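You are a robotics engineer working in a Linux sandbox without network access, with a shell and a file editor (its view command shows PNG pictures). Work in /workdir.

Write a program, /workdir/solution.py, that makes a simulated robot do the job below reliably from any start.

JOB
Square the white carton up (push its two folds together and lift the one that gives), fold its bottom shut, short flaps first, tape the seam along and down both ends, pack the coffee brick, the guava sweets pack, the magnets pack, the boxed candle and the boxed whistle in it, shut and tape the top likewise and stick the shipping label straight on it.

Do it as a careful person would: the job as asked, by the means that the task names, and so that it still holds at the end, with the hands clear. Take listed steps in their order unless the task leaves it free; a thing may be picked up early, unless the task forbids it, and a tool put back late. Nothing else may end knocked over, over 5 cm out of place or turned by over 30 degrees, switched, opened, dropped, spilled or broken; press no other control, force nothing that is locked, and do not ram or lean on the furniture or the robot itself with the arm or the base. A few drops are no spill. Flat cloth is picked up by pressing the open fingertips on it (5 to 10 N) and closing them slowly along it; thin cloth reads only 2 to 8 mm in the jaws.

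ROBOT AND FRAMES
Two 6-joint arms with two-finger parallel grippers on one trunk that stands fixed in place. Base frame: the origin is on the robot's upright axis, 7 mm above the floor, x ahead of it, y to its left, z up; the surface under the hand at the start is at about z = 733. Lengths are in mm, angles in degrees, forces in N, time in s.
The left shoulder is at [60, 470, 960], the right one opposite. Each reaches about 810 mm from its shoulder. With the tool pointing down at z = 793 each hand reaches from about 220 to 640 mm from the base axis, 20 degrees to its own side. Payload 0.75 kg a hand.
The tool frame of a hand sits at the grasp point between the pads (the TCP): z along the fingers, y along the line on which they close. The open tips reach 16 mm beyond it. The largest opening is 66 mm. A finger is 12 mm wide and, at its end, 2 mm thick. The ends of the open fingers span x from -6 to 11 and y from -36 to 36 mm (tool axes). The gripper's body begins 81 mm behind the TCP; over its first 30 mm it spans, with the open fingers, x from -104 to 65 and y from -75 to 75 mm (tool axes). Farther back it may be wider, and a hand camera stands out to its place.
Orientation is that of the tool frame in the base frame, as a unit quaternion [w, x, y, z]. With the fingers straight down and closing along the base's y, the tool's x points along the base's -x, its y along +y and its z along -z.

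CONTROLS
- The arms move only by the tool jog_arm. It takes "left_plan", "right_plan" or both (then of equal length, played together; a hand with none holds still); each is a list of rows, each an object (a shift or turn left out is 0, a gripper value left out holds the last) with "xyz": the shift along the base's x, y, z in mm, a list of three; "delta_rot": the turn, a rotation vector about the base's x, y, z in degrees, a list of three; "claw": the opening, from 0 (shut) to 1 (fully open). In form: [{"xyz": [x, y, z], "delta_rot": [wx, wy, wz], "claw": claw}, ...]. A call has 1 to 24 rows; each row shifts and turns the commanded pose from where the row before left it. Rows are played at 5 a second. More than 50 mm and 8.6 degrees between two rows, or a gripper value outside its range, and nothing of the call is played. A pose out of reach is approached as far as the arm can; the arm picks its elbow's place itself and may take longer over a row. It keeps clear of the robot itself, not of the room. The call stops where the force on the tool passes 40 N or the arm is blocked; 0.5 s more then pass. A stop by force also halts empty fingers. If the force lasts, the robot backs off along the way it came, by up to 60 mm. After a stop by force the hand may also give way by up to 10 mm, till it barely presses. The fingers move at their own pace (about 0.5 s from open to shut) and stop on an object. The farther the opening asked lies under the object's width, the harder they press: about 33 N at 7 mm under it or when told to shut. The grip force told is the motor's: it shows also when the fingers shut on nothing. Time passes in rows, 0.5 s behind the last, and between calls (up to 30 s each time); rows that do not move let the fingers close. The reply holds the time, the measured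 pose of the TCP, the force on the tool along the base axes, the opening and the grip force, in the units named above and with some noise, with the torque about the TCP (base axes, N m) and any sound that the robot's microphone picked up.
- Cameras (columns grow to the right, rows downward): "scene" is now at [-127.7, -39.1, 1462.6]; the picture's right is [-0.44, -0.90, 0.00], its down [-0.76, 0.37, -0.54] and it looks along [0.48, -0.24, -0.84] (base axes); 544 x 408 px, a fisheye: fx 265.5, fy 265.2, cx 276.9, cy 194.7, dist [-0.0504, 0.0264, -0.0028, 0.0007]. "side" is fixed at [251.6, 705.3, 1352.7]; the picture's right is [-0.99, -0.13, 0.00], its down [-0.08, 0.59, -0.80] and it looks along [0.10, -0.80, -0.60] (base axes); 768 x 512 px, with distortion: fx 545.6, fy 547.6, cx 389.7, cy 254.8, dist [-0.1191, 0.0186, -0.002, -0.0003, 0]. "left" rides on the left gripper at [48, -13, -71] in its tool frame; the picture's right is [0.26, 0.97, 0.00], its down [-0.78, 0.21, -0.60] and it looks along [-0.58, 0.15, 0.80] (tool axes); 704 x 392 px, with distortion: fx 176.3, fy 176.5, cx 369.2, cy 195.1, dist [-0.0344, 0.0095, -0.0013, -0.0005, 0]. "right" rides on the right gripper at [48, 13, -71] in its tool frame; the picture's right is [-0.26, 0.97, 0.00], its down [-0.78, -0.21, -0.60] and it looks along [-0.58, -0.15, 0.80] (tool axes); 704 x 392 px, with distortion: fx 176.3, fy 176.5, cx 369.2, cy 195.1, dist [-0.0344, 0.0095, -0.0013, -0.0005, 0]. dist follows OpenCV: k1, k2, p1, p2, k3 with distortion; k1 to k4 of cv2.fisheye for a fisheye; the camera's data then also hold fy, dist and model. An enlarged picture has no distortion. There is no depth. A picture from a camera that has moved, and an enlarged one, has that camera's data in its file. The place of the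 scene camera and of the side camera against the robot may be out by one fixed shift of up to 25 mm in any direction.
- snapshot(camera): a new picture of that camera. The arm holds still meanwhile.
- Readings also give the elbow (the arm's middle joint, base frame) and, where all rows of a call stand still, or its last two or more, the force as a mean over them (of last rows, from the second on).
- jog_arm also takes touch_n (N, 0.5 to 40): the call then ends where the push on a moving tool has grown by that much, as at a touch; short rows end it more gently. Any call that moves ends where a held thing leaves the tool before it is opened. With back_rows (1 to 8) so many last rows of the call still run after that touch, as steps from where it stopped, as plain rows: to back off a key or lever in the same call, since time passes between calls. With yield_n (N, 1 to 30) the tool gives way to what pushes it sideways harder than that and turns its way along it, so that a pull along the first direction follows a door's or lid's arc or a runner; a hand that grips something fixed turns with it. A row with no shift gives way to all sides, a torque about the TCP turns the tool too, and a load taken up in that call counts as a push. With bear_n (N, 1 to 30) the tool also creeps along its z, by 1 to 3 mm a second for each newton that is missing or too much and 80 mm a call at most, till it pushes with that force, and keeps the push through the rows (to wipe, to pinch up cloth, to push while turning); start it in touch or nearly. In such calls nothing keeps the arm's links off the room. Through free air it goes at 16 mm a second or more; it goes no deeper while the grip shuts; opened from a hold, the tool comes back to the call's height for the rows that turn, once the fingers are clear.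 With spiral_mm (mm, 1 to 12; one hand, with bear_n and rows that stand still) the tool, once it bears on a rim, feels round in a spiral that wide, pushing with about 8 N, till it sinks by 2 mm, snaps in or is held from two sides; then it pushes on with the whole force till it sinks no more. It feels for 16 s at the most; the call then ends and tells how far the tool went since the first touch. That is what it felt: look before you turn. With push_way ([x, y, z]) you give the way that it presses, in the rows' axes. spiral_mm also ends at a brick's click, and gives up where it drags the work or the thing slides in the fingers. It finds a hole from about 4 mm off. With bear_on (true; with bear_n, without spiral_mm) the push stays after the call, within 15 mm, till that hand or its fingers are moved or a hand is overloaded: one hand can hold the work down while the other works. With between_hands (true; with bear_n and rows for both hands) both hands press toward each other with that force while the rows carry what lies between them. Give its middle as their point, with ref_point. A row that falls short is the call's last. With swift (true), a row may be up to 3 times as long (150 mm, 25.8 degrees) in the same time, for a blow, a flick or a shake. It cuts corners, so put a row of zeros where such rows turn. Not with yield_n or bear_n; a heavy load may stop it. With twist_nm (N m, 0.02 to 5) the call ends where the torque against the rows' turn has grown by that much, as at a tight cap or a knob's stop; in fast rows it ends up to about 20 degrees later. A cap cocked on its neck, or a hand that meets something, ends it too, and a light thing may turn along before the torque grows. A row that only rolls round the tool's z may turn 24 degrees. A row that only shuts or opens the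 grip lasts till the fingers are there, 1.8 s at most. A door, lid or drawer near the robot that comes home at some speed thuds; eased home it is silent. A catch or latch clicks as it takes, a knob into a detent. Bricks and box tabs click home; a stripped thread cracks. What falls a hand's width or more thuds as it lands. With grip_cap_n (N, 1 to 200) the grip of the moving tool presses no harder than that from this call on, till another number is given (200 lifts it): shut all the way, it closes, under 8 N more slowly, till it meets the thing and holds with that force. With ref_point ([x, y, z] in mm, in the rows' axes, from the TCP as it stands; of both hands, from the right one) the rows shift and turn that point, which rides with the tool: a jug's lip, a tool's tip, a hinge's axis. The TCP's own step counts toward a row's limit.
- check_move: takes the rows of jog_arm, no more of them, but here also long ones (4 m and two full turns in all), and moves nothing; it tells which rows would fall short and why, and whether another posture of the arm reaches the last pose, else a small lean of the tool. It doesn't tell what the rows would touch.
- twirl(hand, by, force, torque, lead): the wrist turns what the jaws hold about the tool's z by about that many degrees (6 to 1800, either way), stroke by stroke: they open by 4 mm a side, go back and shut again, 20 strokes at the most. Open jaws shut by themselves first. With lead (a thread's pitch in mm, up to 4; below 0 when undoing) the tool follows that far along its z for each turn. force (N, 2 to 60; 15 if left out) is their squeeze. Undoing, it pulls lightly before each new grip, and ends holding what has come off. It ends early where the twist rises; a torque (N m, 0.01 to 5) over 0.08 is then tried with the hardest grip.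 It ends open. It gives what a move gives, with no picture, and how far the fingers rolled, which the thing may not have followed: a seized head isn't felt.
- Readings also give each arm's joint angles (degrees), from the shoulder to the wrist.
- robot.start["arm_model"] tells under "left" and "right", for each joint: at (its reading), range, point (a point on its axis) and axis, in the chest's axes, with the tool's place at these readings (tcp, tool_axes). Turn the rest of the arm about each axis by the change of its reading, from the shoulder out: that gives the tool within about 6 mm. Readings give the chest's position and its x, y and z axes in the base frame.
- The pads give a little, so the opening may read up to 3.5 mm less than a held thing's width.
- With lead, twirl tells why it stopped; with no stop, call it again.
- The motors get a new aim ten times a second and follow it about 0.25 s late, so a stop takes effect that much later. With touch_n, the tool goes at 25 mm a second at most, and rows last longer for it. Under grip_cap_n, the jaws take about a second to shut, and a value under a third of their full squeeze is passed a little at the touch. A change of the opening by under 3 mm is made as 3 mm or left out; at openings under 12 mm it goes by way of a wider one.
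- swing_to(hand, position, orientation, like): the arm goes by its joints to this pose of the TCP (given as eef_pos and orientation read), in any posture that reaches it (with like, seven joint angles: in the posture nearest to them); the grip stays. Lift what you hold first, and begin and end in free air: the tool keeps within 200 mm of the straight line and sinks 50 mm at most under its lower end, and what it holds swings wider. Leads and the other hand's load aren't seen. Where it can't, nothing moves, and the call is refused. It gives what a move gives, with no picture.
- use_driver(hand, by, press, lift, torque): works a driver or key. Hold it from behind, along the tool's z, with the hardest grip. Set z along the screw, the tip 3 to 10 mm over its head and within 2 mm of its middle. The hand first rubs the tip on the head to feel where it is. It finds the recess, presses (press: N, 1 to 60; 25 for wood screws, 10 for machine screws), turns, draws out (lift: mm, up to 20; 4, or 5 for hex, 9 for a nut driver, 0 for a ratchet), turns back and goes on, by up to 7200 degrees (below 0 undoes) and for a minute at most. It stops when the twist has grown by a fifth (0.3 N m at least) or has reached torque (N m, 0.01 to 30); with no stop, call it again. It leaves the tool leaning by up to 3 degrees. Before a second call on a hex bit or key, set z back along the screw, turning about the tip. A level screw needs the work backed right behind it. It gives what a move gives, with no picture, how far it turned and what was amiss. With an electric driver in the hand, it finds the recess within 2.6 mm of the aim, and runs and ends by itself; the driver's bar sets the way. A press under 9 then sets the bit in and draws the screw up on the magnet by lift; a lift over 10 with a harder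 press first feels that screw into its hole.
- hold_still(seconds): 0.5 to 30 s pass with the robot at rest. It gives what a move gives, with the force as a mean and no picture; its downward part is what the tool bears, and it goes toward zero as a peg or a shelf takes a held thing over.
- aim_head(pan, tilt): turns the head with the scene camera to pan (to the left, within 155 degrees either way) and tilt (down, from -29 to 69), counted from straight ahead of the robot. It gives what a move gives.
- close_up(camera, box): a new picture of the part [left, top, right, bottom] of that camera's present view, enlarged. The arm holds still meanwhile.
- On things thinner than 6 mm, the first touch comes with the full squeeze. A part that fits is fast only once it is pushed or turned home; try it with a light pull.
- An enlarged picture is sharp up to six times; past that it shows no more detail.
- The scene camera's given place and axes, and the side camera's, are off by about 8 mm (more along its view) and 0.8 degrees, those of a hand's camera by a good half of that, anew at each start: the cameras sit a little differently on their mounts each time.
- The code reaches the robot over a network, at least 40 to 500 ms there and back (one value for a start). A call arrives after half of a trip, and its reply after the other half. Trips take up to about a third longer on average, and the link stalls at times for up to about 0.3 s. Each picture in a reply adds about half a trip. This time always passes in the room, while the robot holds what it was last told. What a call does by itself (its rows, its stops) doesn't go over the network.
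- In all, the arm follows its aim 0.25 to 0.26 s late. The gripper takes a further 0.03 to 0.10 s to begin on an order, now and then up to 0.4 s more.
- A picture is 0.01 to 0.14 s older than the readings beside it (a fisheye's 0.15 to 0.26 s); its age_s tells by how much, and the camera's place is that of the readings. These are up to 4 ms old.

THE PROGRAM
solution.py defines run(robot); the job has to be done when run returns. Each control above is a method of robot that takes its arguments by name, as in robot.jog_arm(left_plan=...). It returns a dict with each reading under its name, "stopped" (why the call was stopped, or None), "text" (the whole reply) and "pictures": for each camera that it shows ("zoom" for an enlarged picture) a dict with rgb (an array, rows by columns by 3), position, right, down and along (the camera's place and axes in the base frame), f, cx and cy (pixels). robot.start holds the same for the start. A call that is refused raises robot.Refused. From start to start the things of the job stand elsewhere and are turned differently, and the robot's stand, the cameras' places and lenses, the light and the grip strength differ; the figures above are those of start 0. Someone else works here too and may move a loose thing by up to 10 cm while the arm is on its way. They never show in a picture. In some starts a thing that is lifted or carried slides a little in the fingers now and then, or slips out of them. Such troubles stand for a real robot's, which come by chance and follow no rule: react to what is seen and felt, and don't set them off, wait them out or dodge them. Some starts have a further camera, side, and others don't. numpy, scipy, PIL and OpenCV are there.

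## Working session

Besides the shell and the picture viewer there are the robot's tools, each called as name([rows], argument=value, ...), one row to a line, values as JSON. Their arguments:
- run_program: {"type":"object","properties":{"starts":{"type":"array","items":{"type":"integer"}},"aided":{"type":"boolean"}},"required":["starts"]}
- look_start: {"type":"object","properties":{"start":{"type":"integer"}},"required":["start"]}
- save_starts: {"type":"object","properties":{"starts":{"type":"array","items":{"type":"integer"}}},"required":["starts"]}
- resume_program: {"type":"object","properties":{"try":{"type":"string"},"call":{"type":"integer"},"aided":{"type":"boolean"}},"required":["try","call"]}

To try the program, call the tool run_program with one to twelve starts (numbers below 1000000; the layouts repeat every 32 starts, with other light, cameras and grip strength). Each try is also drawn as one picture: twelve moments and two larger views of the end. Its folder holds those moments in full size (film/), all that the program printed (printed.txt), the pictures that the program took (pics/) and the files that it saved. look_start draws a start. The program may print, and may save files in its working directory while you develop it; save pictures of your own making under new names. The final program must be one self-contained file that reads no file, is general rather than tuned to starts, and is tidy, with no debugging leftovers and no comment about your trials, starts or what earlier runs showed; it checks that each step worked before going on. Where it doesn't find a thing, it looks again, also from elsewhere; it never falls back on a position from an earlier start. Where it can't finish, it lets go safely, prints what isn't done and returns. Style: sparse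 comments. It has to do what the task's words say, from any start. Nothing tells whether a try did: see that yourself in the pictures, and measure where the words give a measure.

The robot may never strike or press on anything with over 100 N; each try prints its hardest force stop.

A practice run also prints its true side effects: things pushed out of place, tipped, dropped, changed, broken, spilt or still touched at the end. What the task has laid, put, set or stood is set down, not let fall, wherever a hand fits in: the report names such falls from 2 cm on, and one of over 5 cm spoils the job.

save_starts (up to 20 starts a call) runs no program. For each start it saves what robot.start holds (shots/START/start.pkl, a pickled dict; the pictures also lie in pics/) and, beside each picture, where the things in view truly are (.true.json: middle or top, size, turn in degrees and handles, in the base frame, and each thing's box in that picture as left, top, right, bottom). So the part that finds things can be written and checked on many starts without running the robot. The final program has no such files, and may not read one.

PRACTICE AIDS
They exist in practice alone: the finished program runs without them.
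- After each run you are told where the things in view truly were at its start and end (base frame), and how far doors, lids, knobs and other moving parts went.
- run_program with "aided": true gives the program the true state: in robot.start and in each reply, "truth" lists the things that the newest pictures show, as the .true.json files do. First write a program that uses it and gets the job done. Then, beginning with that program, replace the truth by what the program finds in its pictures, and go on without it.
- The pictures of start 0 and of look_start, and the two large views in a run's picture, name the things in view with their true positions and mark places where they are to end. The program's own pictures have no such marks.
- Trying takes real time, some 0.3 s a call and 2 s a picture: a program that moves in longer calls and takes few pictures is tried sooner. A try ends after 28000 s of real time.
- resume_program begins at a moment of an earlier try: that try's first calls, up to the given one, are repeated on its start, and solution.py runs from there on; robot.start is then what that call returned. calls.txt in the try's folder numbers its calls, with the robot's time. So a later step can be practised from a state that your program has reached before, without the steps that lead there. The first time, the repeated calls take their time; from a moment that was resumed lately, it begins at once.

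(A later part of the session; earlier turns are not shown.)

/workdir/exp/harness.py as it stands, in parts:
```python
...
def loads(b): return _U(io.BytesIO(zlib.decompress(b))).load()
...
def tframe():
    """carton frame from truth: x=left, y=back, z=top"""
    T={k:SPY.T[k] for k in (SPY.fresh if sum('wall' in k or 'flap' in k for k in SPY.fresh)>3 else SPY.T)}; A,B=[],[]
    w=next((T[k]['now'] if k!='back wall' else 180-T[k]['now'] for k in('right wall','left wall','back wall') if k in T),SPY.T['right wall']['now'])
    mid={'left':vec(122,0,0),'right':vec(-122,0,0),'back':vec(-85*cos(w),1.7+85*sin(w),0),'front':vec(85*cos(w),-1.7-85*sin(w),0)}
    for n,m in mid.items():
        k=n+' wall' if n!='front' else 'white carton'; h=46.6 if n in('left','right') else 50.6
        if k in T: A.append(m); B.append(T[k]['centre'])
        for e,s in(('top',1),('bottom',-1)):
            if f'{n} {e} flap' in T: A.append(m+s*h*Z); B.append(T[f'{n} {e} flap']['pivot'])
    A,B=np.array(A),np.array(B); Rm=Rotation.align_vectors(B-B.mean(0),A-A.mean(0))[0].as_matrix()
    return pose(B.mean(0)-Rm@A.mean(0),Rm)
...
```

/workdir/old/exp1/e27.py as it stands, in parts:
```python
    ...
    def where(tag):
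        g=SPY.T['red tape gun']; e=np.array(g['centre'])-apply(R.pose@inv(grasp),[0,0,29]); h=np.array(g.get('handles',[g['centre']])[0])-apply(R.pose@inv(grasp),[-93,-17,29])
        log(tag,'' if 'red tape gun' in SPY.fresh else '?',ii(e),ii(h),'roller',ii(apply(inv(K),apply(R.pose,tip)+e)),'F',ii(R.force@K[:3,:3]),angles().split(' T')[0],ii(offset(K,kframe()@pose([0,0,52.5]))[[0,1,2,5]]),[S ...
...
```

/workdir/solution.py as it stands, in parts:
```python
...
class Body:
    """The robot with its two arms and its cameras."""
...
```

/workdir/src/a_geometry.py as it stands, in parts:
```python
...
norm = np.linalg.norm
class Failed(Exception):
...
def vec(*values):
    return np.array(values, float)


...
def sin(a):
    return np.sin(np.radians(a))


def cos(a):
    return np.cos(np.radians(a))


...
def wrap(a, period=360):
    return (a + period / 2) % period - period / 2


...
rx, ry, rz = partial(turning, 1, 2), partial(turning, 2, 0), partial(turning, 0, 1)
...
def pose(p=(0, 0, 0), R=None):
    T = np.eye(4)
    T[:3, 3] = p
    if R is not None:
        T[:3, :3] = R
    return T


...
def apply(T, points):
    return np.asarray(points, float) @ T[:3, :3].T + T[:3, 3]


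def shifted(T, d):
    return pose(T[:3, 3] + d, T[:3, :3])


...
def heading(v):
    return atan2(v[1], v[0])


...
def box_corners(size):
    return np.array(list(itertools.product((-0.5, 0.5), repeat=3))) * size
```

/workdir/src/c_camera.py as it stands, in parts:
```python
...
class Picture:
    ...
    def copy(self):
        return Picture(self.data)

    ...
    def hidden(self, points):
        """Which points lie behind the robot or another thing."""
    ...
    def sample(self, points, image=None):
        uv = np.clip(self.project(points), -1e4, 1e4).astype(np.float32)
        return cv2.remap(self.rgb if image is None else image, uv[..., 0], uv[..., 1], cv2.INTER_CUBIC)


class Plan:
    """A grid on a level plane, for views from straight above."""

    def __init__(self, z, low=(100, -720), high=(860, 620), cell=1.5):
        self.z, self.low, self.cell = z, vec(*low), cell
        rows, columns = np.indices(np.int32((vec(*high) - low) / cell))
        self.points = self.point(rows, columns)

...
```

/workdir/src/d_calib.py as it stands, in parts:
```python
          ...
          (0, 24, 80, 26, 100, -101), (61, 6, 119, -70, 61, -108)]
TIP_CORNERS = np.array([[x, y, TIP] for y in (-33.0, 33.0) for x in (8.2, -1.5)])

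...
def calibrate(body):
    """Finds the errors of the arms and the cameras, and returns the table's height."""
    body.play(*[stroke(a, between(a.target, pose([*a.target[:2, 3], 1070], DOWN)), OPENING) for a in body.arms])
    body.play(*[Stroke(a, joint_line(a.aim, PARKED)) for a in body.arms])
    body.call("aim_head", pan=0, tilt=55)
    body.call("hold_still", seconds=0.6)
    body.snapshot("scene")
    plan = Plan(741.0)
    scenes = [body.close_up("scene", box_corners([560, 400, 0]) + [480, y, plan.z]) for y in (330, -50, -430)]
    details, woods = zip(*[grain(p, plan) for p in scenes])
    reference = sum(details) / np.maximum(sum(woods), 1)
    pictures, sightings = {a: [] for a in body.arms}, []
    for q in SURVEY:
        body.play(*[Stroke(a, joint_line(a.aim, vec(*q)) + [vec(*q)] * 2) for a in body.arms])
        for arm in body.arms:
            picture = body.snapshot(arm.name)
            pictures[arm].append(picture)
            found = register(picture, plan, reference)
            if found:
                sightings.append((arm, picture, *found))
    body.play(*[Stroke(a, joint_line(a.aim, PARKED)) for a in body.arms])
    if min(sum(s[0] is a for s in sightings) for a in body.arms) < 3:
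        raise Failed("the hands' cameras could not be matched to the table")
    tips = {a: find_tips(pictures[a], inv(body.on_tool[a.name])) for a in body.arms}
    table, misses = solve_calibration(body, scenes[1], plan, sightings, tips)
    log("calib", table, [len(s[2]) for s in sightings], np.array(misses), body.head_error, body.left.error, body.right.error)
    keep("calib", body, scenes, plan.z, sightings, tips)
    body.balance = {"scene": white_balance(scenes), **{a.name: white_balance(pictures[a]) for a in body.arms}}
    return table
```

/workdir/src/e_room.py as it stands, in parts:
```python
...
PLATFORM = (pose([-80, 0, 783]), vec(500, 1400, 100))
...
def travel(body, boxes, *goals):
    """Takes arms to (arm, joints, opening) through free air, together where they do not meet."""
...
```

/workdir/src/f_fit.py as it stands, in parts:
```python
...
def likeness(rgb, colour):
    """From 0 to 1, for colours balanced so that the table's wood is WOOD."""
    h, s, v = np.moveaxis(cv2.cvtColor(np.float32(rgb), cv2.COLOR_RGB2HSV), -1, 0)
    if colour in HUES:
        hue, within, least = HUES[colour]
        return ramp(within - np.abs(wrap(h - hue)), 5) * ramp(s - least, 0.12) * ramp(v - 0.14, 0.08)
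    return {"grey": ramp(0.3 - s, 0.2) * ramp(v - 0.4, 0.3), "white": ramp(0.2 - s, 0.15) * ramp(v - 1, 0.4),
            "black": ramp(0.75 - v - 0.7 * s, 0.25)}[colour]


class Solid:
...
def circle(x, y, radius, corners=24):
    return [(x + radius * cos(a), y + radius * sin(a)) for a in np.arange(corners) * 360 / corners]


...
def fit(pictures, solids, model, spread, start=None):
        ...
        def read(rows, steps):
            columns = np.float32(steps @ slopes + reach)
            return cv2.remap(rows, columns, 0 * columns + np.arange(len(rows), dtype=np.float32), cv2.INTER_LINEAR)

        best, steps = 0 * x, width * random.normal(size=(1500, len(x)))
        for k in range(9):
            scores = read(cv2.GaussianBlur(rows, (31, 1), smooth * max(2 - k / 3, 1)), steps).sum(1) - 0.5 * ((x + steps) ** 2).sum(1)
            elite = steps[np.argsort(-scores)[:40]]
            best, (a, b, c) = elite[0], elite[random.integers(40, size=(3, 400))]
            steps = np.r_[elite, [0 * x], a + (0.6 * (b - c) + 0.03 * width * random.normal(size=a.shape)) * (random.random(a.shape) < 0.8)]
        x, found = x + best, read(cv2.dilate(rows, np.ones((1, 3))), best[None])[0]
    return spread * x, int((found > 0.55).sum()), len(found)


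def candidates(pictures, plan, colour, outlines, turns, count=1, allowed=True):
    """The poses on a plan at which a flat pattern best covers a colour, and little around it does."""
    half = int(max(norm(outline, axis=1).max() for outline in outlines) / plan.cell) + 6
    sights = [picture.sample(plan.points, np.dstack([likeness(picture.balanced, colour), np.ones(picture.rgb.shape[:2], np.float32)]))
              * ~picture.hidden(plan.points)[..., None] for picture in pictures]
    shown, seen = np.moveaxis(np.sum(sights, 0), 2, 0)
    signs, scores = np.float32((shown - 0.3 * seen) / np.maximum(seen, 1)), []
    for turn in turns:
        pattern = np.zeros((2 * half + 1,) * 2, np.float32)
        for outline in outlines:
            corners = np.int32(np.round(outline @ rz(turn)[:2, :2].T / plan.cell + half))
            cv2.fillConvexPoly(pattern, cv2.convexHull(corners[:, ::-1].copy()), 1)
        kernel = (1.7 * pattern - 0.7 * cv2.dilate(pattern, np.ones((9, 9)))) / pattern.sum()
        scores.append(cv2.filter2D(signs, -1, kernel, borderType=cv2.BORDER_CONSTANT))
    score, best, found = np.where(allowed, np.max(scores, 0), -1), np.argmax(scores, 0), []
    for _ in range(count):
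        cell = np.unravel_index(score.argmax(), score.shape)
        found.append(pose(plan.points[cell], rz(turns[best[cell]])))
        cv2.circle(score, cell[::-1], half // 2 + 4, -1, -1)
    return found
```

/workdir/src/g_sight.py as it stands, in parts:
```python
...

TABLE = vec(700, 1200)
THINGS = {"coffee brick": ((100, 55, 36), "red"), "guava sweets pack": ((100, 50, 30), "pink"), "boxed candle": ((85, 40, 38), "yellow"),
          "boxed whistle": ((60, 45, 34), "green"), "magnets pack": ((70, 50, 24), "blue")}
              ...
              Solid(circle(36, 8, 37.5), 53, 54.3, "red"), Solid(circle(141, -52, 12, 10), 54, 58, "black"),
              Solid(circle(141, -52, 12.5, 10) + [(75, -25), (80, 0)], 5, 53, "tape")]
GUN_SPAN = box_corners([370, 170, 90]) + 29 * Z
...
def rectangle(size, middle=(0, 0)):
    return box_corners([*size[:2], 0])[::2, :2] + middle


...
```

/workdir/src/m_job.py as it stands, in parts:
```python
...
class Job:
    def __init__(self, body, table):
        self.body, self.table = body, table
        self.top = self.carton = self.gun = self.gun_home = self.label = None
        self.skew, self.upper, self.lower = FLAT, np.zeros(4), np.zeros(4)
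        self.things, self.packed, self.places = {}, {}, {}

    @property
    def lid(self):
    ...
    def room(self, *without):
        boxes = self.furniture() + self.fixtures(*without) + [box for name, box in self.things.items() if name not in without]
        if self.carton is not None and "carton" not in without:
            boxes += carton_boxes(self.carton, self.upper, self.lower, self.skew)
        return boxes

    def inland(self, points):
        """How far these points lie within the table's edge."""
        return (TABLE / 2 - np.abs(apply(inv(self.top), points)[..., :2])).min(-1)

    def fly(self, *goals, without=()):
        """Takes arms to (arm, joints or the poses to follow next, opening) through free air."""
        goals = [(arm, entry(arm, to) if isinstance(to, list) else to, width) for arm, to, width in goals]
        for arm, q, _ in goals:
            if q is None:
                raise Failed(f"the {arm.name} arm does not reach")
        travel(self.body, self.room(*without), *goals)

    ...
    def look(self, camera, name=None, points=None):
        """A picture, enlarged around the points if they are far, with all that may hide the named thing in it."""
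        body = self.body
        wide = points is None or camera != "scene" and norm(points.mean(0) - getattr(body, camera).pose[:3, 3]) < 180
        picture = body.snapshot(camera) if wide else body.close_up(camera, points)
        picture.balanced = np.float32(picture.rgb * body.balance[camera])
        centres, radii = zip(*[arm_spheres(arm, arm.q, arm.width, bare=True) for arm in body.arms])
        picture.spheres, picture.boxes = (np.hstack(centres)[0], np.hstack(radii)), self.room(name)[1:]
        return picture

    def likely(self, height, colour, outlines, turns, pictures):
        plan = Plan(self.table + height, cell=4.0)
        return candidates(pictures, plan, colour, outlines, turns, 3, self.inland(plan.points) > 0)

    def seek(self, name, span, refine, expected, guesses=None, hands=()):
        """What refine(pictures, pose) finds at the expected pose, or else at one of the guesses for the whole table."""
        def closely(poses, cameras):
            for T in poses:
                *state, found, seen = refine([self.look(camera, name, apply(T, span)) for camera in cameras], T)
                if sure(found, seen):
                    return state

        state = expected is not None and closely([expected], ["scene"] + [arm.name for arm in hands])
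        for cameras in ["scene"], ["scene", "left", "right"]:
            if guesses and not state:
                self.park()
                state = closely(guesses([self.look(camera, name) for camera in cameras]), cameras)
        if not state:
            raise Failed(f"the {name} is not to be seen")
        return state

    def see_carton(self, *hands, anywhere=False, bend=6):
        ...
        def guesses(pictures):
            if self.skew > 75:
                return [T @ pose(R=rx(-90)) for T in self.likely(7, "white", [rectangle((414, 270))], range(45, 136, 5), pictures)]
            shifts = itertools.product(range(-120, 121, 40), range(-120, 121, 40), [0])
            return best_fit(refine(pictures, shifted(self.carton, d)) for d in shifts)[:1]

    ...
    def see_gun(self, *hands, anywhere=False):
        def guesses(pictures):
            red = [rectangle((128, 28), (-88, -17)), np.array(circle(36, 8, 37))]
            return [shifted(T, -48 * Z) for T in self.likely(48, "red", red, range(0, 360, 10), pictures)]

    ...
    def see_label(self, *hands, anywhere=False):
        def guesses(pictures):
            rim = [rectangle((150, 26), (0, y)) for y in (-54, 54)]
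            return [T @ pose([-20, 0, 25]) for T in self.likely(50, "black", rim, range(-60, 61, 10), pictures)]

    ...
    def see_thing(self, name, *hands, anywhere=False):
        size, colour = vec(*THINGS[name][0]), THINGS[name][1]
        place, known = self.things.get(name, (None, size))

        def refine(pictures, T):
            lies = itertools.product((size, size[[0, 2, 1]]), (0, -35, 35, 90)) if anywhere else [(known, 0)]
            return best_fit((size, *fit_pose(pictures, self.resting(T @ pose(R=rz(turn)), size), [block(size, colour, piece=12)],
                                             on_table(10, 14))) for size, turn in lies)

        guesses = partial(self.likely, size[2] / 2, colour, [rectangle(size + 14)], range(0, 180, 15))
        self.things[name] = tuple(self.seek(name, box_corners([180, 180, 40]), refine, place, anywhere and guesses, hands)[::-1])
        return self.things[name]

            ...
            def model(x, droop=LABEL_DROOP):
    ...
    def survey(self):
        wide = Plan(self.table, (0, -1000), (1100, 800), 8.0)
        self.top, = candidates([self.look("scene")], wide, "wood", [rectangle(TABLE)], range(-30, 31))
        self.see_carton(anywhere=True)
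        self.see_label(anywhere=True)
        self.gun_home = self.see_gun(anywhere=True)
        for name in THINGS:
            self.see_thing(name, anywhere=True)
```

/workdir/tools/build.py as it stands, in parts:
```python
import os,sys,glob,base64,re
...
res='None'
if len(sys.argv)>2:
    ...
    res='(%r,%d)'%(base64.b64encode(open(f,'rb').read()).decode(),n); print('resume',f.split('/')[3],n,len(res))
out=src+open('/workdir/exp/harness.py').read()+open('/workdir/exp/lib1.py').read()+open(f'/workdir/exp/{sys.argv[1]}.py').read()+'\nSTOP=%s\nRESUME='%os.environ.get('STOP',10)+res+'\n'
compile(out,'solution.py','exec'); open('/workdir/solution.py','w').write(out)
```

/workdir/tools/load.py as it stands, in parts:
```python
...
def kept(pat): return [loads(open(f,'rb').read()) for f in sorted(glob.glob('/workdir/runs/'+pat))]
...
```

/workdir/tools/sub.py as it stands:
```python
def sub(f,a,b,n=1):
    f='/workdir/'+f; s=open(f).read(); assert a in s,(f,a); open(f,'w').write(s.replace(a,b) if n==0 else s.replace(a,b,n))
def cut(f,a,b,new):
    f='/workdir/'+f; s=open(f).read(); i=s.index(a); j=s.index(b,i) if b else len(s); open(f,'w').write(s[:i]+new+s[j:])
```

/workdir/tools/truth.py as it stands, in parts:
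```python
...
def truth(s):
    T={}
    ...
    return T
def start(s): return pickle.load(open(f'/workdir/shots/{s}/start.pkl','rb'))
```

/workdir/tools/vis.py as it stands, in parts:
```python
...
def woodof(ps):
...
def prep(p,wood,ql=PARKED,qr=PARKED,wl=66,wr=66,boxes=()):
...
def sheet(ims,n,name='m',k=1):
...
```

```bash
cd /workdir && cat > /tmp/g.py <<'E'
exec(open('/workdir/tools/vis.py').read())
ims=[]
for r in('083_start2','083_start6'):
    (before,looks),T=kept(r+'/kp_*see_gun*')[0]; job=loads(before)[0]; p=looks[0][1]; p.balanced=np.float32(p.rgb*job.body.balance['scene'])
    plan=Plan(job.table+20,(0,-800),(900,700),2.); v=p.sample(plan.points)[...,::-1].copy(); v[p.hidden(plan.points)]//=2; v[np.abs(job.inland(plan.points))<2]=255
    m=np.dstack([p.sample(plan.points,likeness(p.balanced,c)) for c in('pink','green','red')])+p.sample(plan.points,likeness(p.balanced,'yellow'))[...,None]*[0,1,1]
    ims+=[v[::-1,::-1].copy(),np.uint8(np.clip(m,0,1)*255)[::-1,::-1].copy()]
sheet(ims,2)
E
python3 /tmp/g.py
```

```text
(no output)
```

View /workdir/view/m.png

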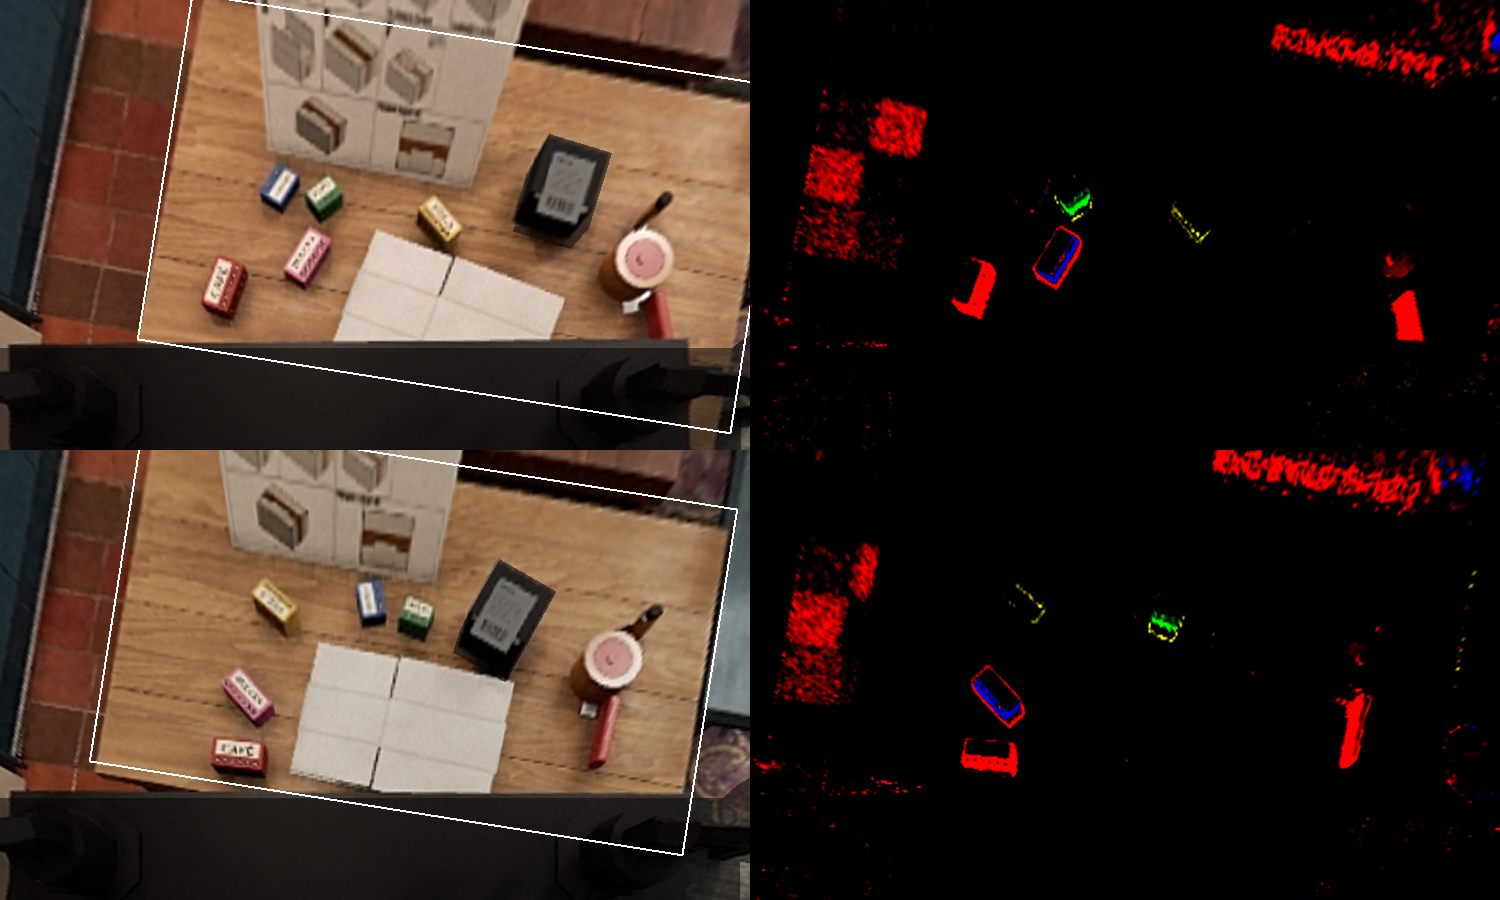

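```bash
cd /workdir && python3 - <<'E'
exec(open('/workdir/tools/sub.py').read())
cut('src/f_fit.py','def candidates(',None,'''def colour_at(pictures, points, colour):
    """For a grid of points, in how many pictures each has this colour, and in how many it is in view."""
    sights = [p.sample(points, np.dstack([likeness(p.balanced, colour), np.ones(p.rgb.shape[:2], np.float32)]))
              * ~p.hidden(points)[..., None] for p in pictures]
    return np.moveaxis(np.sum(sights, 0), 2, 0)


def candidates(pictures, plan, outlines, turns, count=1, allowed=True):
    """The poses on a plan at which the outlines best cover their colours, and little around them does."""
    half = int(max(norm(outline, axis=1).max() for outline in outlines.values()) / plan.cell) + 6
    scores = np.zeros((len(turns), *plan.points.shape[:2]), np.float32)
    for colour, outline in outlines.items():
        shown, seen = colour_at(pictures, plan.points, colour)
        signs = np.float32((shown - 0.08 * seen) / np.maximum(seen, 1))
        for score, turn in zip(scores, turns):
            corners = np.int32(np.round(outline @ rz(turn)[:2, :2].T / plan.cell + half))
            pattern = cv2.fillConvexPoly(np.zeros((2 * half + 1,) * 2, np.float32), cv2.convexHull(corners[:, ::-1].copy()), 1)
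            kernel = (1.7 * pattern - 0.7 * cv2.dilate(pattern, np.ones((9, 9)))) / pattern.sum()
            score += cv2.filter2D(signs, -1, kernel, borderType=cv2.BORDER_CONSTANT)
    score, found = np.where(allowed, scores.max(0), -1), []
    for _ in range(count):
        cell = np.unravel_index(score.argmax(), score.shape)
        found.append(pose(plan.points[cell], rz(turns[scores.argmax(0)[cell]])))
        cv2.circle(score, cell[::-1], half // 2 + 4, -1, -1)
    return found
''')
sub('src/f_fit.py','''    return spread * x, int((found > 0.55).sum()), len(found)''','''    inner = [(0.8 * s.pieces + 0.2 * s.pieces.mean((0, 1)), T) for s, T in zip(solids, model(spread * x)) if s.colour == solids[0].colour]
    shown, seen = colour_at(pictures, np.concatenate([apply(T, points) for points, T in inner]), solids[0].colour)
    return spread * x, int((found > 0.55).sum() * (shown.sum() >= 0.2 * seen.sum())), len(found)''')
sub('src/f_fit.py','''    return {"grey"''','''    if colour == "not wood":
        return 1 - likeness(rgb, "wood") * (1 - likeness(rgb, "tape"))
    return {"grey"''')
sub('src/f_fit.py','''    return [(x + radius * cos(a), y + radius * sin(a)) for a in np.arange(corners) * 360 / corners]''','''    return np.array([(x + radius * cos(a), y + radius * sin(a)) for a in np.arange(corners) * 360 / corners])''')
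sub('src/g_sight.py','circle(141, -52, 12.5, 10) + [(75, -25), (80, 0)]','[*circle(141, -52, 12.5, 10), (75, -25), (80, 0)]')
sub('src/m_job.py','def likely(self, height, colour, outlines,','def likely(self, height, outlines,')
sub('src/m_job.py','plan, colour, outlines,','plan, outlines,')
sub('src/m_job.py','7, "white", [rectangle((414, 270))]','7, {"white": rectangle((414, 270))}')
sub('src/m_job.py','''            red = [rectangle((128, 28), (-88, -17)), np.array(circle(36, 8, 37))]
            return [shifted(T, -48 * Z) for T in self.likely(48, "red", red,''','''            parts = {"red": rectangle((136, 40), (-88, -17)), "not wood": circle(36, 8, 64)}
            return [shifted(T, -32 * Z) for T in self.likely(32, parts,''')
sub('src/m_job.py','''            rim = [rectangle((150, 26), (0, y)) for y in (-54, 54)]
            return [T @ pose([-20, 0, 25]) for T in self.likely(50, "black", rim,''','''            return [T @ pose([-20, 0, 37]) for T in self.likely(38, {"black": rectangle((200, 140))},''')
sub('src/m_job.py','colour, [rectangle(size + 14)]','{colour: rectangle(size + 20)}')
sub('src/m_job.py','"wood", [rectangle(TABLE)]','{"wood": rectangle(TABLE)}')
sub('exp/harness.py',"s.T={};","s.T={'right wall':{'now':2}};")
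sub('exp/harness.py',"if k in T: A.append(m)","if 'centre' in T.get(k,()): A.append(m)")
sub('src/c_camera.py','low=(100, -720), high=(860, 620)','low=(100, -750), high=(860, 620)')
E
cat > /tmp/g.py <<'E'
exec(open('/workdir/tools/vis.py').read())
# candidate test on wide views
def test(job,p,T,tag):
    out=[tag]
    def seek(name,span,refine,expected,guesses,hands):
        G=guesses([p]); t=T.get({'carton':'white carton inside','tape gun':'red tape gun','label':'shipping label'}.get(name,name)) or T.get('inside')
        if t and 'centre' in t: out.append('%s %s'%(name[:7],'/'.join('%d'%norm(g[:2,3]-t['centre'][:2]) for g in G[:1 if norm(G[0][:2,3]-t['centre'][:2])<30 else 3]))+'@%d'%wrap(heading(G[0][:3,0])-t['yaw']-90*(name=='label'),360 if name=='tape gun' else 180))
        raise Failed()
    job.seek=seek
    for f in [job.see_label,job.see_gun]+[partial(Job.see_thing,job,n) for n in THINGS]:
        try: f(anywhere=True)
        except Failed: pass
    print(*out)
for r in('083_start2','083_start6'):
    (before,looks),T=kept(r+'/kp_*see_carton*')[0]; job=loads(before)[0]; job.__class__=Job; p=looks[0][1]; p.balanced=np.float32(p.rgb*job.body.balance['scene'])
    T={t['name']:t for x in pickle.load(open(f'/workdir/runs/{r}/trace.pkl','rb')) for t in x[2].get('truth',[])}
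    test(job,p,T,r)
for s in range(0,32,2):
    st=start(s); b=Body(type('R',(),{'start':st})); p=b.views['scene']; prep(p,woodof([p]),b.left.q,b.right.q); T=truth(s); job=Job(b,741)
    job.top,=candidates([p],Plan(741,(0,-1000),(1100,800),8.),{'wood':rectangle(TABLE)},range(-30,31,3)); test(job,p,T,s)
E
python3 /tmp/g.py
```

```text
083_start2 label 7@-2 tape gu 11@0 coffee  8@-24 guava s 18@3 boxed c 19@-10 boxed w 15@-82 magnets 12@-12
083_start6 label 7@-11 tape gu 1@2 coffee  731/913/8@-69 guava s 9@-12 boxed c 275/19/333@72 boxed w 16@66 magnets 14@-55
0 label 26@-1 coffee  718/15/460@-85 guava s 15@-22 boxed c 299/492/400@-28 boxed w 29@-3 magnets 25@-53
2 label 28@-2 coffee  12@-24 guava s 636/409/325@-87 boxed c 29@20 boxed w 35/26/30@8 magnets 30/29/48@78
4 label 603/474/23@-53 tape gu 14@-3 coffee  706/126/26@-48 guava s 469/407/966@57 boxed c 277/260/289@72 boxed w 25@-35 magnets 22@-52
6 label 32/513/71@-11 tape gu 22@2 coffee  737/709/148@-84 guava s 413/461/894@78 boxed c 269/341/232@12 boxed w 40/30/26@66 magnets 31/26/56@-55
8 label 416/406/423@-41 coffee  680/34/721@75 guava s 206/591/450@31 boxed c 526/78/352@-59 boxed w 52/422/338@61 magnets 61/314/263@77
10 label 187/293/379@-27 coffee  763/714/725@31 guava s 809/491/6@39 boxed c 137/390/487@41 boxed w 17@79 magnets 18@-12
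12 label 36/488/341@4 coffee  728/34/472@-32 guava s 293/417/411@88 boxed c 295/165/137@74 boxed w 36/21/331@-36 magnets 39/29/160@31
14 label 566/26/845@-1 tape gu 21@0 coffee  714/25/735@-83 guava s 33/28/58@17 boxed c 164/223/184@-83 boxed w 24@54 magnets 9@-43
16 label 12@-3 coffee  773/26/105@87 guava s 295/299/769@68 boxed c 188/155/622@24 boxed w 7@83 magnets 40/92/211@32
18 label 470/425/393@4 coffee  25@0 guava s 44/21/491@6 boxed c 204/436/253@57 boxed w 44/19/33@80 magnets 33/29/35@31
20 label 12@-62 coffee  700/196/707@-72 guava s 446/466/645@14 boxed c 18@15 boxed w 16@26 magnets 11@-38
22 label 55/701/79@-8 coffee  691/37/739@-48 guava s 352/803/420@70 boxed c 42/203/206@37 boxed w 41/46/18@13 magnets 41/36/364@21
24 label 37/526/356@27 coffee  765/22/240@-41 guava s 379/367/558@26 boxed c 464/399/471@41 boxed w 42/13/278@56 magnets 36/35/29@3
26 label 13@-18 coffee  767/31/769@-32 guava s 29@-20 boxed c 20@21 boxed w 31/81/62@-34 magnets 38/47/90@34
28 label 5@-6 coffee  690/18/915@-61 guava s 685/814/719@-16 boxed c 25@-9 boxed w 22@-24 magnets 5@57
30 label 12@-21 coffee  733/8/404@-68 guava s 419/867/537@-49 boxed c 103/221/191@27 boxed w 11@-85 magnets 23@30
```

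```bash
cd /workdir && python3 - <<'E'
exec(open('/workdir/tools/sub.py').read())
sub('src/f_fit.py','signs = np.float32((shown - 0.08 * seen) / np.maximum(seen, 1))','signs = np.float32((shown * allowed - 0.08 * seen) / np.maximum(seen, 1))')
sub('src/m_job.py','self.inland(plan.points) > 0)','self.inland(plan.points) > 20)')
sub('src/m_job.py','''                state = closely(guesses([self.look(camera, name) for camera in cameras]), cameras)''','''                self.overview = self.overview or [self.look("scene", None, part + self.table * Z) for part in TABLE_PARTS]
                state = closely(guesses(self.overview + [self.look(camera) for camera in cameras[1:]]), cameras)''')
sub('src/m_job.py','''        picture.spheres, picture.boxes = (np.hstack(centres)[0], np.hstack(radii)), self.room(name)[1:]''','''        picture.spheres = np.hstack(centres)[0], np.hstack(radii)
        picture.boxes = self.room(name)[1:] if name else [PLATFORM]''')
sub('src/m_job.py','''        travel(self.body, self.room(*without), *goals)''','''        self.overview = []
        travel(self.body, self.room(*without), *goals)''')
sub('src/m_job.py','''{}, {}, {}
''','''{}, {}, {}
        self.overview = []
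''')
sub('src/d_calib.py','box_corners([560, 400, 0]) + [480, y, plan.z]) for y in (330, -50, -430)]','part + plan.z * Z) for part in TABLE_PARTS]')
sub('src/d_calib.py','TIP_CORNERS =','TABLE_PARTS = [box_corners([560, 410, 0]) + [480, y, 0] for y in (330, -70, -470)]\nTIP_CORNERS =')
sub('src/g_sight.py','vec(700, 1200)','vec(680, 1200)')
E
STOP=0 python3 tools/build.py full
```

```text
(no output)
```

run_program(starts=[0,3,7,11,13,22], aided=true)

```text
start 0: the program ran to its end; ended at 74 s after 53 calls; force stops 0; side effects: none; picture: runs/084_start0/film.png
truly, at the start (base frame, mm): white carton middle [329.0, -43.0, 735.0], turned -111.0 degrees; coffee brick middle [250.0, 196.0, 751.0], turned -95.0 degrees; white carton inside top [288.0, -27.0, 822.0], turned -111.0 degrees; guava sweets pack middle [334.0, 241.0, 748.0], turned -98.0 degrees; magnets pack middle [594.0, 80.0, 745.0], turned 8.0 degrees; boxed candle middle [519.0, 202.0, 752.0], turned 58.0 degrees; boxed whistle middle [550.0, -88.0, 750.0], turned -132.0 degrees; shipping label middle [621.0, -266.0, 808.0], turned -109.0 degrees; white carton back wall middle [269.0, -201.0, 745.0], turned to 178.0 degrees (shut 90.0, open 0.0); white carton back bottom flap middle [181.0, -168.0, 745.0], turned to 0.0 degrees (shut 90.0, open 0.0); white carton left bottom flap middle [258.0, 22.0, 742.0], turned to 0.0 degrees (shut 90.0, open 0.0); white carton front bottom flap middle [242.0, -9.0, 735.0], turned to 0.0 degrees (shut 90.0, open 0.0); white carton left wall middle [342.0, -10.0, 742.0], turned to 2.0 degrees (shut 90.0, open 0.0); white carton back top flap middle [356.0, -235.0, 745.0], turned to 0.0 degrees (shut 90.0, open 0.0); white carton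 front top flap middle [417.0, -76.0, 735.0], turned to 0.0 degrees (shut 90.0, open 0.0); white carton left top flap middle [426.0, -42.0, 742.0], turned to 0.0 degrees (shut 90.0, open 0.0)
truly, at the end (base frame, mm): white carton middle [329.0, -43.0, 735.0], turned -111.0 degrees; coffee brick middle [250.0, 196.0, 751.0], turned -95.0 degrees; white carton inside top [288.0, -27.0, 822.0], turned -111.0 degrees; guava sweets pack middle [334.0, 241.0, 748.0], turned -98.0 degrees; magnets pack middle [594.0, 80.0, 745.0], turned 8.0 degrees; boxed candle middle [519.0, 202.0, 752.0], turned 58.0 degrees; boxed whistle middle [550.0, -88.0, 750.0], turned -132.0 degrees; shipping label middle [621.0, -266.0, 808.0], turned -109.0 degrees; red tape gun middle [341.0, -499.0, 762.0], turned -20.0 degrees; white carton right top flap middle [340.0, -266.0, 738.0], turned to -0.0 degrees (shut 90.0, open 0.0); white carton back top flap middle [356.0, -235.0, 745.0], turned to 0.0 degrees (shut 90.0, open 0.0); white carton right wall middle [256.0, -234.0, 738.0], turned to 2.0 degrees (shut 90.0, open 0.0)
truly, parts that move: white carton back wall turns from 90 (shut) to 0 (open) degrees: 178 at the start, 178 to 178 on the way, 178 at the end; white carton back bottom flap turns from 90 (shut) to 0 (open) degrees: 0 at the start, 0 to 0 on the way, 0 at the end; white carton left bottom flap turns from 90 (shut) to 0 (open) degrees: 0 at the start, 0 to 0 on the way, 0 at the end; white carton front bottom flap turns from 90 (shut) to 0 (open) degrees: 0 at the start, 0 to 0 on the way, 0 at the end; white carton left wall turns from 90 (shut) to 0 (open) degrees: 2 at the start, 2 to 2 on the way, 2 at the end; white carton back top flap turns from 90 (shut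) to 0 (open) degrees: 0 at the start, 0 to 0 on the way, 0 at the end; white carton front top flap turns from 90 (shut) to 0 (open) degrees: 0 at the start, 0 to 0 on the way, 0 at the end; white carton left top flap turns from 90 (shut) to 0 (open) degrees: 0 at the start, 0 to 0 on the way, 0 at the end
<run_path>.Failed: the coffee brick is not to be seen

start 3: the program ran to its end; ended at 77 s after 46 calls; force stops 0; side effects: none; picture: runs/084_start3/film.png
truly, at the start (base frame, mm): white carton middle [364.0, 42.0, 751.0], turned -63.0 degrees; coffee brick middle [315.0, 312.0, 768.0], turned -90.0 degrees; white carton inside top [324.0, 22.0, 838.0], turned -63.0 degrees; guava sweets pack middle [433.0, 300.0, 765.0], turned 37.0 degrees; magnets pack middle [547.0, 84.0, 762.0], turned -13.0 degrees; boxed candle middle [627.0, 319.0, 769.0], turned -36.0 degrees; boxed whistle middle [657.0, 166.0, 767.0], turned 179.0 degrees; shipping label middle [671.0, -209.0, 825.0], turned -81.0 degrees; white carton back bottom flap middle [356.0, -152.0, 761.0], turned to 0.0 degrees (shut 90.0, open 0.0); white carton front bottom flap middle [280.0, 0.0, 751.0], turned to 0.0 degrees (shut 90.0, open 0.0); white carton left bottom flap middle [268.0, 33.0, 758.0], turned to 0.0 degrees (shut 90.0, open 0.0); white carton right bottom flap middle [376.0, -182.0, 754.0], turned to -0.0 degrees (shut 90.0, open 0.0); white carton back wall middle [440.0, -110.0, 761.0], turned to 178.0 degrees (shut 90.0, open 0.0); white carton left top flap middle [428.0, 114.0, 758.0], turned to 0.0 degrees (shut 90.0, open 0.0); white carton left wall middle [348.0, 73.0, 758.0], turned to 2.0 degrees (shut 90.0, open 0.0); white carton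 right wall middle [456.0, -141.0, 754.0], turned to 2.0 degrees (shut 90.0, open 0.0)
truly, at the end (base frame, mm): white carton middle [364.0, 42.0, 751.0], turned -63.0 degrees; coffee brick middle [315.0, 312.0, 768.0], turned -90.0 degrees; white carton inside top [324.0, 22.0, 838.0], turned -63.0 degrees; guava sweets pack middle [433.0, 300.0, 765.0], turned 37.0 degrees; magnets pack middle [547.0, 84.0, 762.0], turned -13.0 degrees; boxed candle middle [627.0, 319.0, 769.0], turned -36.0 degrees; boxed whistle middle [657.0, 166.0, 767.0], turned 179.0 degrees; shipping label middle [671.0, -209.0, 825.0], turned -81.0 degrees; red tape gun middle [424.0, -328.0, 779.0], turned 7.0 degrees
truly, parts that move: white carton back bottom flap turns from 90 (shut) to 0 (open) degrees: 0 at the start, 0 to 0 on the way, 0 at the end; white carton front bottom flap turns from 90 (shut) to 0 (open) degrees: 0 at the start, 0 to 0 on the way, 0 at the end; white carton left bottom flap turns from 90 (shut) to 0 (open) degrees: 0 at the start, 0 to 0 on the way, 0 at the end; white carton right bottom flap turns from 90 (shut) to 0 (open) degrees: -0 at the start, -0 to -0 on the way, -0 at the end; white carton back wall turns from 90 (shut) to 0 (open) degrees: 178 at the start, 178 to 178 on the way, 178 at the end; white carton left top flap turns from 90 (shut) to 0 (open) degrees: 0 at the start, 0 to 0 on the way, 0 at the end; white carton left wall turns from 90 (shut) to 0 (open) degrees: 2 at the start, 2 to 2 on the way, 2 at the end; white carton right wall turns from 90 (shut) to 0 (open) degrees: 2 at the start, 2 to 2 on the way, 2 at the end

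start 7: the program ran to its end; ended at 83 s after 46 calls; force stops 0; side effects: none; picture: runs/084_start7/film.png
truly, at the start (base frame, mm): white carton middle [378.0, -9.0, 747.0], turned -107.0 degrees; coffee brick middle [476.0, 196.0, 764.0], turned 130.0 degrees; white carton inside top [336.0, 4.0, 834.0], turned -107.0 degrees; guava sweets pack middle [369.0, 275.0, 761.0], turned 95.0 degrees; magnets pack middle [520.0, 314.0, 758.0], turned -114.0 degrees; boxed candle middle [644.0, 247.0, 765.0], turned 12.0 degrees; boxed whistle middle [601.0, 32.0, 763.0], turned 16.0 degrees; shipping label middle [532.0, -239.0, 821.0], turned -97.0 degrees; white carton back bottom flap middle [238.0, -143.0, 757.0], turned to 0.0 degrees (shut 90.0, open 0.0); white carton front bottom flap middle [289.0, 19.0, 747.0], turned to 0.0 degrees (shut 90.0, open 0.0); white carton back wall middle [328.0, -171.0, 757.0], turned to 178.0 degrees (shut 90.0, open 0.0); white carton left bottom flap middle [303.0, 51.0, 754.0], turned to 0.0 degrees (shut 90.0, open 0.0); white carton left wall middle [389.0, 24.0, 754.0], turned to 2.0 degrees (shut 90.0, open 0.0); white carton back top flap middle [417.0, -200.0, 757.0], turned to 0.0 degrees (shut 90.0, open 0.0); white carton front top flap middle [468.0, -37.0, 747.0], turned to 0.0 degrees (shut 90.0, open 0.0); white carton left top flap middle [475.0, -3.0, 754.0], turned to 0.0 degrees (shut 90.0, open 0.0)
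truly, at the end (base frame, mm): white carton middle [378.0, -9.0, 747.0], turned -107.0 degrees; coffee brick middle [476.0, 196.0, 764.0], turned 130.0 degrees; white carton inside top [336.0, 4.0, 834.0], turned -107.0 degrees; guava sweets pack middle [369.0, 275.0, 761.0], turned 95.0 degrees; magnets pack middle [520.0, 314.0, 758.0], turned -114.0 degrees; boxed candle middle [644.0, 247.0, 765.0], turned 12.0 degrees; boxed whistle middle [601.0, 32.0, 763.0], turned 16.0 degrees; shipping label middle [532.0, -239.0, 821.0], turned -97.0 degrees; red tape gun middle [341.0, -434.0, 775.0], turned -10.0 degrees
truly, parts that move: white carton back bottom flap turns from 90 (shut) to 0 (open) degrees: 0 at the start, 0 to 0 on the way, 0 at the end; white carton front bottom flap turns from 90 (shut) to 0 (open) degrees: 0 at the start, 0 to 0 on the way, 0 at the end; white carton back wall turns from 90 (shut) to 0 (open) degrees: 178 at the start, 178 to 178 on the way, 178 at the end; white carton left bottom flap turns from 90 (shut) to 0 (open) degrees: 0 at the start, 0 to 0 on the way, 0 at the end; white carton left wall turns from 90 (shut) to 0 (open) degrees: 2 at the start, 2 to 2 on the way, 2 at the end; white carton back top flap turns from 90 (shut) to 0 (open) degrees: 0 at the start, 0 to 0 on the way, 0 at the end; white carton front top flap turns from 90 (shut) to 0 (open) degrees: 0 at the start, 0 to 0 on the way, 0 at the end; white carton left top flap turns from 90 (shut) to 0 (open) degrees: 0 at the start, 0 to 0 on the way, 0 at the end

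start 11: the program ran to its end; ended at 78 s after 47 calls; force stops 0; side effects: none; picture: runs/084_start11/film.png
truly, at the start (base frame, mm): white carton middle [361.0, -50.0, 743.0], turned -87.0 degrees; coffee brick middle [264.0, 232.0, 760.0], turned 108.0 degrees; white carton inside top [317.0, -52.0, 830.0], turned -87.0 degrees; guava sweets pack middle [381.0, 145.0, 757.0], turned -125.0 degrees; magnets pack middle [593.0, -33.0, 754.0], turned 29.0 degrees; boxed candle middle [530.0, 261.0, 761.0], turned -11.0 degrees; boxed whistle middle [581.0, -148.0, 759.0], turned -122.0 degrees; shipping label middle [586.0, -265.0, 817.0], turned -87.0 degrees; white carton left wall middle [360.0, -15.0, 750.0], turned to 2.0 degrees (shut 90.0, open 0.0); white carton front bottom flap middle [267.0, -54.0, 743.0], turned to 0.0 degrees (shut 90.0, open 0.0); white carton left bottom flap middle [270.0, -19.0, 750.0], turned to 0.0 degrees (shut 90.0, open 0.0); white carton back bottom flap middle [275.0, -224.0, 753.0], turned to 0.0 degrees (shut 90.0, open 0.0); white carton left top flap middle [449.0, -11.0, 750.0], turned to 0.0 degrees (shut 90.0, open 0.0); white carton back wall middle [369.0, -220.0, 753.0], turned to 178.0 degrees (shut 90.0, open 0.0); white carton right bottom flap middle [281.0, -259.0, 746.0], turned to -0.0 degrees (shut 90.0, open 0.0); white carton front top flap middle [455.0, -46.0, 743.0], turned to 0.0 degrees (shut 90.0, open 0.0)
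truly, at the end (base frame, mm): white carton middle [361.0, -50.0, 743.0], turned -87.0 degrees; coffee brick middle [264.0, 232.0, 760.0], turned 108.0 degrees; white carton inside top [317.0, -52.0, 830.0], turned -87.0 degrees; guava sweets pack middle [381.0, 145.0, 757.0], turned -125.0 degrees; magnets pack middle [593.0, -33.0, 754.0], turned 29.0 degrees; boxed candle middle [530.0, 261.0, 761.0], turned -11.0 degrees; boxed whistle middle [581.0, -148.0, 759.0], turned -122.0 degrees; shipping label middle [586.0, -265.0, 817.0], turned -87.0 degrees; red tape gun middle [420.0, -479.0, 771.0], turned 13.0 degrees; white carton right bottom flap middle [281.0, -259.0, 746.0], turned to -0.0 degrees (shut 90.0, open 0.0); white carton right wall middle [371.0, -255.0, 746.0], turned to 2.0 degrees (shut 90.0, open 0.0); white carton back bottom flap middle [275.0, -224.0, 753.0], turned to 0.0 degrees (shut 90.0, open 0.0); white carton back wall middle [369.0, -220.0, 753.0], turned to 178.0 degrees (shut 90.0, open 0.0)
truly, parts that move: white carton left wall turns from 90 (shut) to 0 (open) degrees: 2 at the start, 2 to 2 on the way, 2 at the end; white carton front bottom flap turns from 90 (shut) to 0 (open) degrees: 0 at the start, 0 to 0 on the way, 0 at the end; white carton left bottom flap turns from 90 (shut) to 0 (open) degrees: 0 at the start, 0 to 0 on the way, 0 at the end; white carton back bottom flap turns from 90 (shut) to 0 (open) degrees: 0 at the start, 0 to 0 on the way, 0 at the end; white carton left top flap turns from 90 (shut) to 0 (open) degrees: 0 at the start, 0 to 0 on the way, 0 at the end; white carton back wall turns from 90 (shut) to 0 (open) degrees: 178 at the start, 178 to 178 on the way, 178 at the end; white carton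 right bottom flap turns from 90 (shut) to 0 (open) degrees: -0 at the start, -0 to -0 on the way, -0 at the end; white carton front top flap turns from 90 (shut) to 0 (open) degrees: 0 at the start, 0 to 0 on the way, 0 at the end

start 13: the program ran to its end; ended at 0 s after 0 calls; force stops 0; side effects: none; picture: runs/084_start13/film.png
truly, at the start (base frame, mm): white carton middle [338.0, 54.0, 736.0], turned -94.0 degrees; coffee brick middle [377.0, 244.0, 752.0], turned -154.0 degrees; white carton inside top [294.0, 57.0, 823.0], turned -94.0 degrees; guava sweets pack middle [368.0, 372.0, 749.0], turned -53.0 degrees; magnets pack middle [590.0, 253.0, 746.0], turned -165.0 degrees; boxed candle middle [551.0, 155.0, 753.0], turned 152.0 degrees; boxed whistle middle [566.0, 63.0, 751.0], turned -109.0 degrees; shipping label middle [537.0, -185.0, 809.0], turned -94.0 degrees; white carton back wall middle [327.0, -115.0, 746.0], turned to 178.0 degrees (shut 90.0, open 0.0); white carton back top flap middle [420.0, -122.0, 746.0], turned to 0.0 degrees (shut 90.0, open 0.0); white carton left wall middle [341.0, 89.0, 743.0], turned to 2.0 degrees (shut 90.0, open 0.0); white carton front top flap middle [432.0, 48.0, 736.0], turned to 0.0 degrees (shut 90.0, open 0.0); white carton back bottom flap middle [233.0, -109.0, 746.0], turned to 0.0 degrees (shut 90.0, open 0.0); white carton left top flap middle [431.0, 83.0, 743.0], turned to 0.0 degrees (shut 90.0, open 0.0); white carton front bottom flap middle [245.0, 61.0, 736.0], turned to 0.0 degrees (shut 90.0, open 0.0); white carton left bottom flap middle [251.0, 95.0, 743.0], turned to 0.0 degrees (shut 90.0, open 0.0)
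truly, at the end (base frame, mm): white carton middle [338.0, 54.0, 736.0], turned -94.0 degrees; coffee brick middle [377.0, 244.0, 752.0], turned -154.0 degrees; white carton inside top [294.0, 57.0, 823.0], turned -94.0 degrees; guava sweets pack middle [368.0, 372.0, 749.0], turned -53.0 degrees; magnets pack middle [590.0, 253.0, 746.0], turned -165.0 degrees; boxed candle middle [551.0, 155.0, 753.0], turned 152.0 degrees; boxed whistle middle [566.0, 63.0, 751.0], turned -109.0 degrees; shipping label middle [537.0, -185.0, 809.0], turned -94.0 degrees; white carton back wall middle [327.0, -115.0, 746.0], turned to 178.0 degrees (shut 90.0, open 0.0); white carton back top flap middle [420.0, -122.0, 746.0], turned to 0.0 degrees (shut 90.0, open 0.0); white carton left wall middle [341.0, 89.0, 743.0], turned to 2.0 degrees (shut 90.0, open 0.0); white carton front top flap middle [432.0, 48.0, 736.0], turned to 0.0 degrees (shut 90.0, open 0.0); white carton back bottom flap middle [233.0, -109.0, 746.0], turned to 0.0 degrees (shut 90.0, open 0.0); white carton left top flap middle [431.0, 83.0, 743.0], turned to 0.0 degrees (shut 90.0, open 0.0); white carton front bottom flap middle [245.0, 61.0, 736.0], turned to 0.0 degrees (shut 90.0, open 0.0); white carton left bottom flap middle [251.0, 95.0, 743.0], turned to 0.0 degrees (shut 90.0, open 0.0)
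truly, parts that move: white carton back wall turns from 90 (shut) to 0 (open) degrees: 178 at the start, 178 to 178 on the way, 178 at the end; white carton back top flap turns from 90 (shut) to 0 (open) degrees: 0 at the start, 0 to 0 on the way, 0 at the end; white carton left wall turns from 90 (shut) to 0 (open) degrees: 2 at the start, 2 to 2 on the way, 2 at the end; white carton front top flap turns from 90 (shut) to 0 (open) degrees: 0 at the start, 0 to 0 on the way, 0 at the end; white carton back bottom flap turns from 90 (shut) to 0 (open) degrees: 0 at the start, 0 to 0 on the way, 0 at the end; white carton left top flap turns from 90 (shut) to 0 (open) degrees: 0 at the start, 0 to 0 on the way, 0 at the end; white carton front bottom flap turns from 90 (shut) to 0 (open) degrees: 0 at the start, 0 to 0 on the way, 0 at the end; white carton left bottom flap turns from 90 (shut) to 0 (open) degrees: 0 at the start, 0 to 0 on the way, 0 at the end
<run_path>.Failed: the right arm does not reach

start 22: the program ran to its end; ended at 92 s after 46 calls; force stops 0; side effects: none; picture: runs/084_start22/film.png
truly, at the start (base frame, mm): white carton middle [428.0, -30.0, 738.0], turned -93.0 degrees; coffee brick middle [273.0, 204.0, 754.0], turned -102.0 degrees; white carton inside top [383.0, -27.0, 824.0], turned -93.0 degrees; guava sweets pack middle [392.0, 288.0, 751.0], turned 140.0 degrees; magnets pack middle [436.0, 171.0, 748.0], turned 114.0 degrees; boxed candle middle [539.0, 291.0, 755.0], turned -97.0 degrees; boxed whistle middle [613.0, 75.0, 753.0], turned -148.0 degrees; shipping label middle [666.0, -241.0, 811.0], turned -82.0 degrees; white carton back wall middle [420.0, -199.0, 747.0], turned to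 178.0 degrees (shut 90.0, open 0.0); white carton back bottom flap middle [326.0, -195.0, 747.0], turned to 0.0 degrees (shut 90.0, open 0.0); white carton back top flap middle [514.0, -204.0, 747.0], turned to 0.0 degrees (shut 90.0, open 0.0); white carton front bottom flap middle [334.0, -25.0, 738.0], turned to 0.0 degrees (shut 90.0, open 0.0); white carton left wall middle [430.0, 6.0, 744.0], turned to 2.0 degrees (shut 90.0, open 0.0); white carton left bottom flap middle [340.0, 10.0, 744.0], turned to 0.0 degrees (shut 90.0, open 0.0); white carton front top flap middle [522.0, -34.0, 738.0], turned to 0.0 degrees (shut 90.0, open 0.0); white carton left top flap middle [519.0, 1.0, 744.0], turned to 0.0 degrees (shut 90.0, open 0.0)
truly, at the end (base frame, mm): white carton middle [428.0, -30.0, 738.0], turned -93.0 degrees; coffee brick middle [273.0, 204.0, 754.0], turned -102.0 degrees; white carton inside top [383.0, -27.0, 824.0], turned -93.0 degrees; guava sweets pack middle [392.0, 288.0, 751.0], turned 140.0 degrees; magnets pack middle [436.0, 171.0, 748.0], turned 114.0 degrees; boxed candle middle [539.0, 291.0, 755.0], turned -97.0 degrees; boxed whistle middle [613.0, 75.0, 753.0], turned -148.0 degrees; shipping label middle [666.0, -241.0, 811.0], turned -82.0 degrees; red tape gun middle [534.0, -444.0, 765.0], turned 9.0 degrees; white carton right bottom flap middle [328.0, -230.0, 741.0], turned to -0.0 degrees (shut 90.0, open 0.0)
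truly, parts that move: white carton back wall turns from 90 (shut) to 0 (open) degrees: 178 at the start, 178 to 178 on the way, 178 at the end; white carton back bottom flap turns from 90 (shut) to 0 (open) degrees: 0 at the start, 0 to 0 on the way, 0 at the end; white carton back top flap turns from 90 (shut) to 0 (open) degrees: 0 at the start, 0 to 0 on the way, 0 at the end; white carton front bottom flap turns from 90 (shut) to 0 (open) degrees: 0 at the start, 0 to 0 on the way, 0 at the end; white carton left wall turns from 90 (shut) to 0 (open) degrees: 2 at the start, 2 to 2 on the way, 2 at the end; white carton left bottom flap turns from 90 (shut) to 0 (open) degrees: 0 at the start, 0 to 0 on the way, 0 at the end; white carton front top flap turns from 90 (shut) to 0 (open) degrees: 0 at the start, 0 to 0 on the way, 0 at the end; white carton left top flap turns from 90 (shut) to 0 (open) degrees: 0 at the start, 0 to 0 on the way, 0 at the end
```

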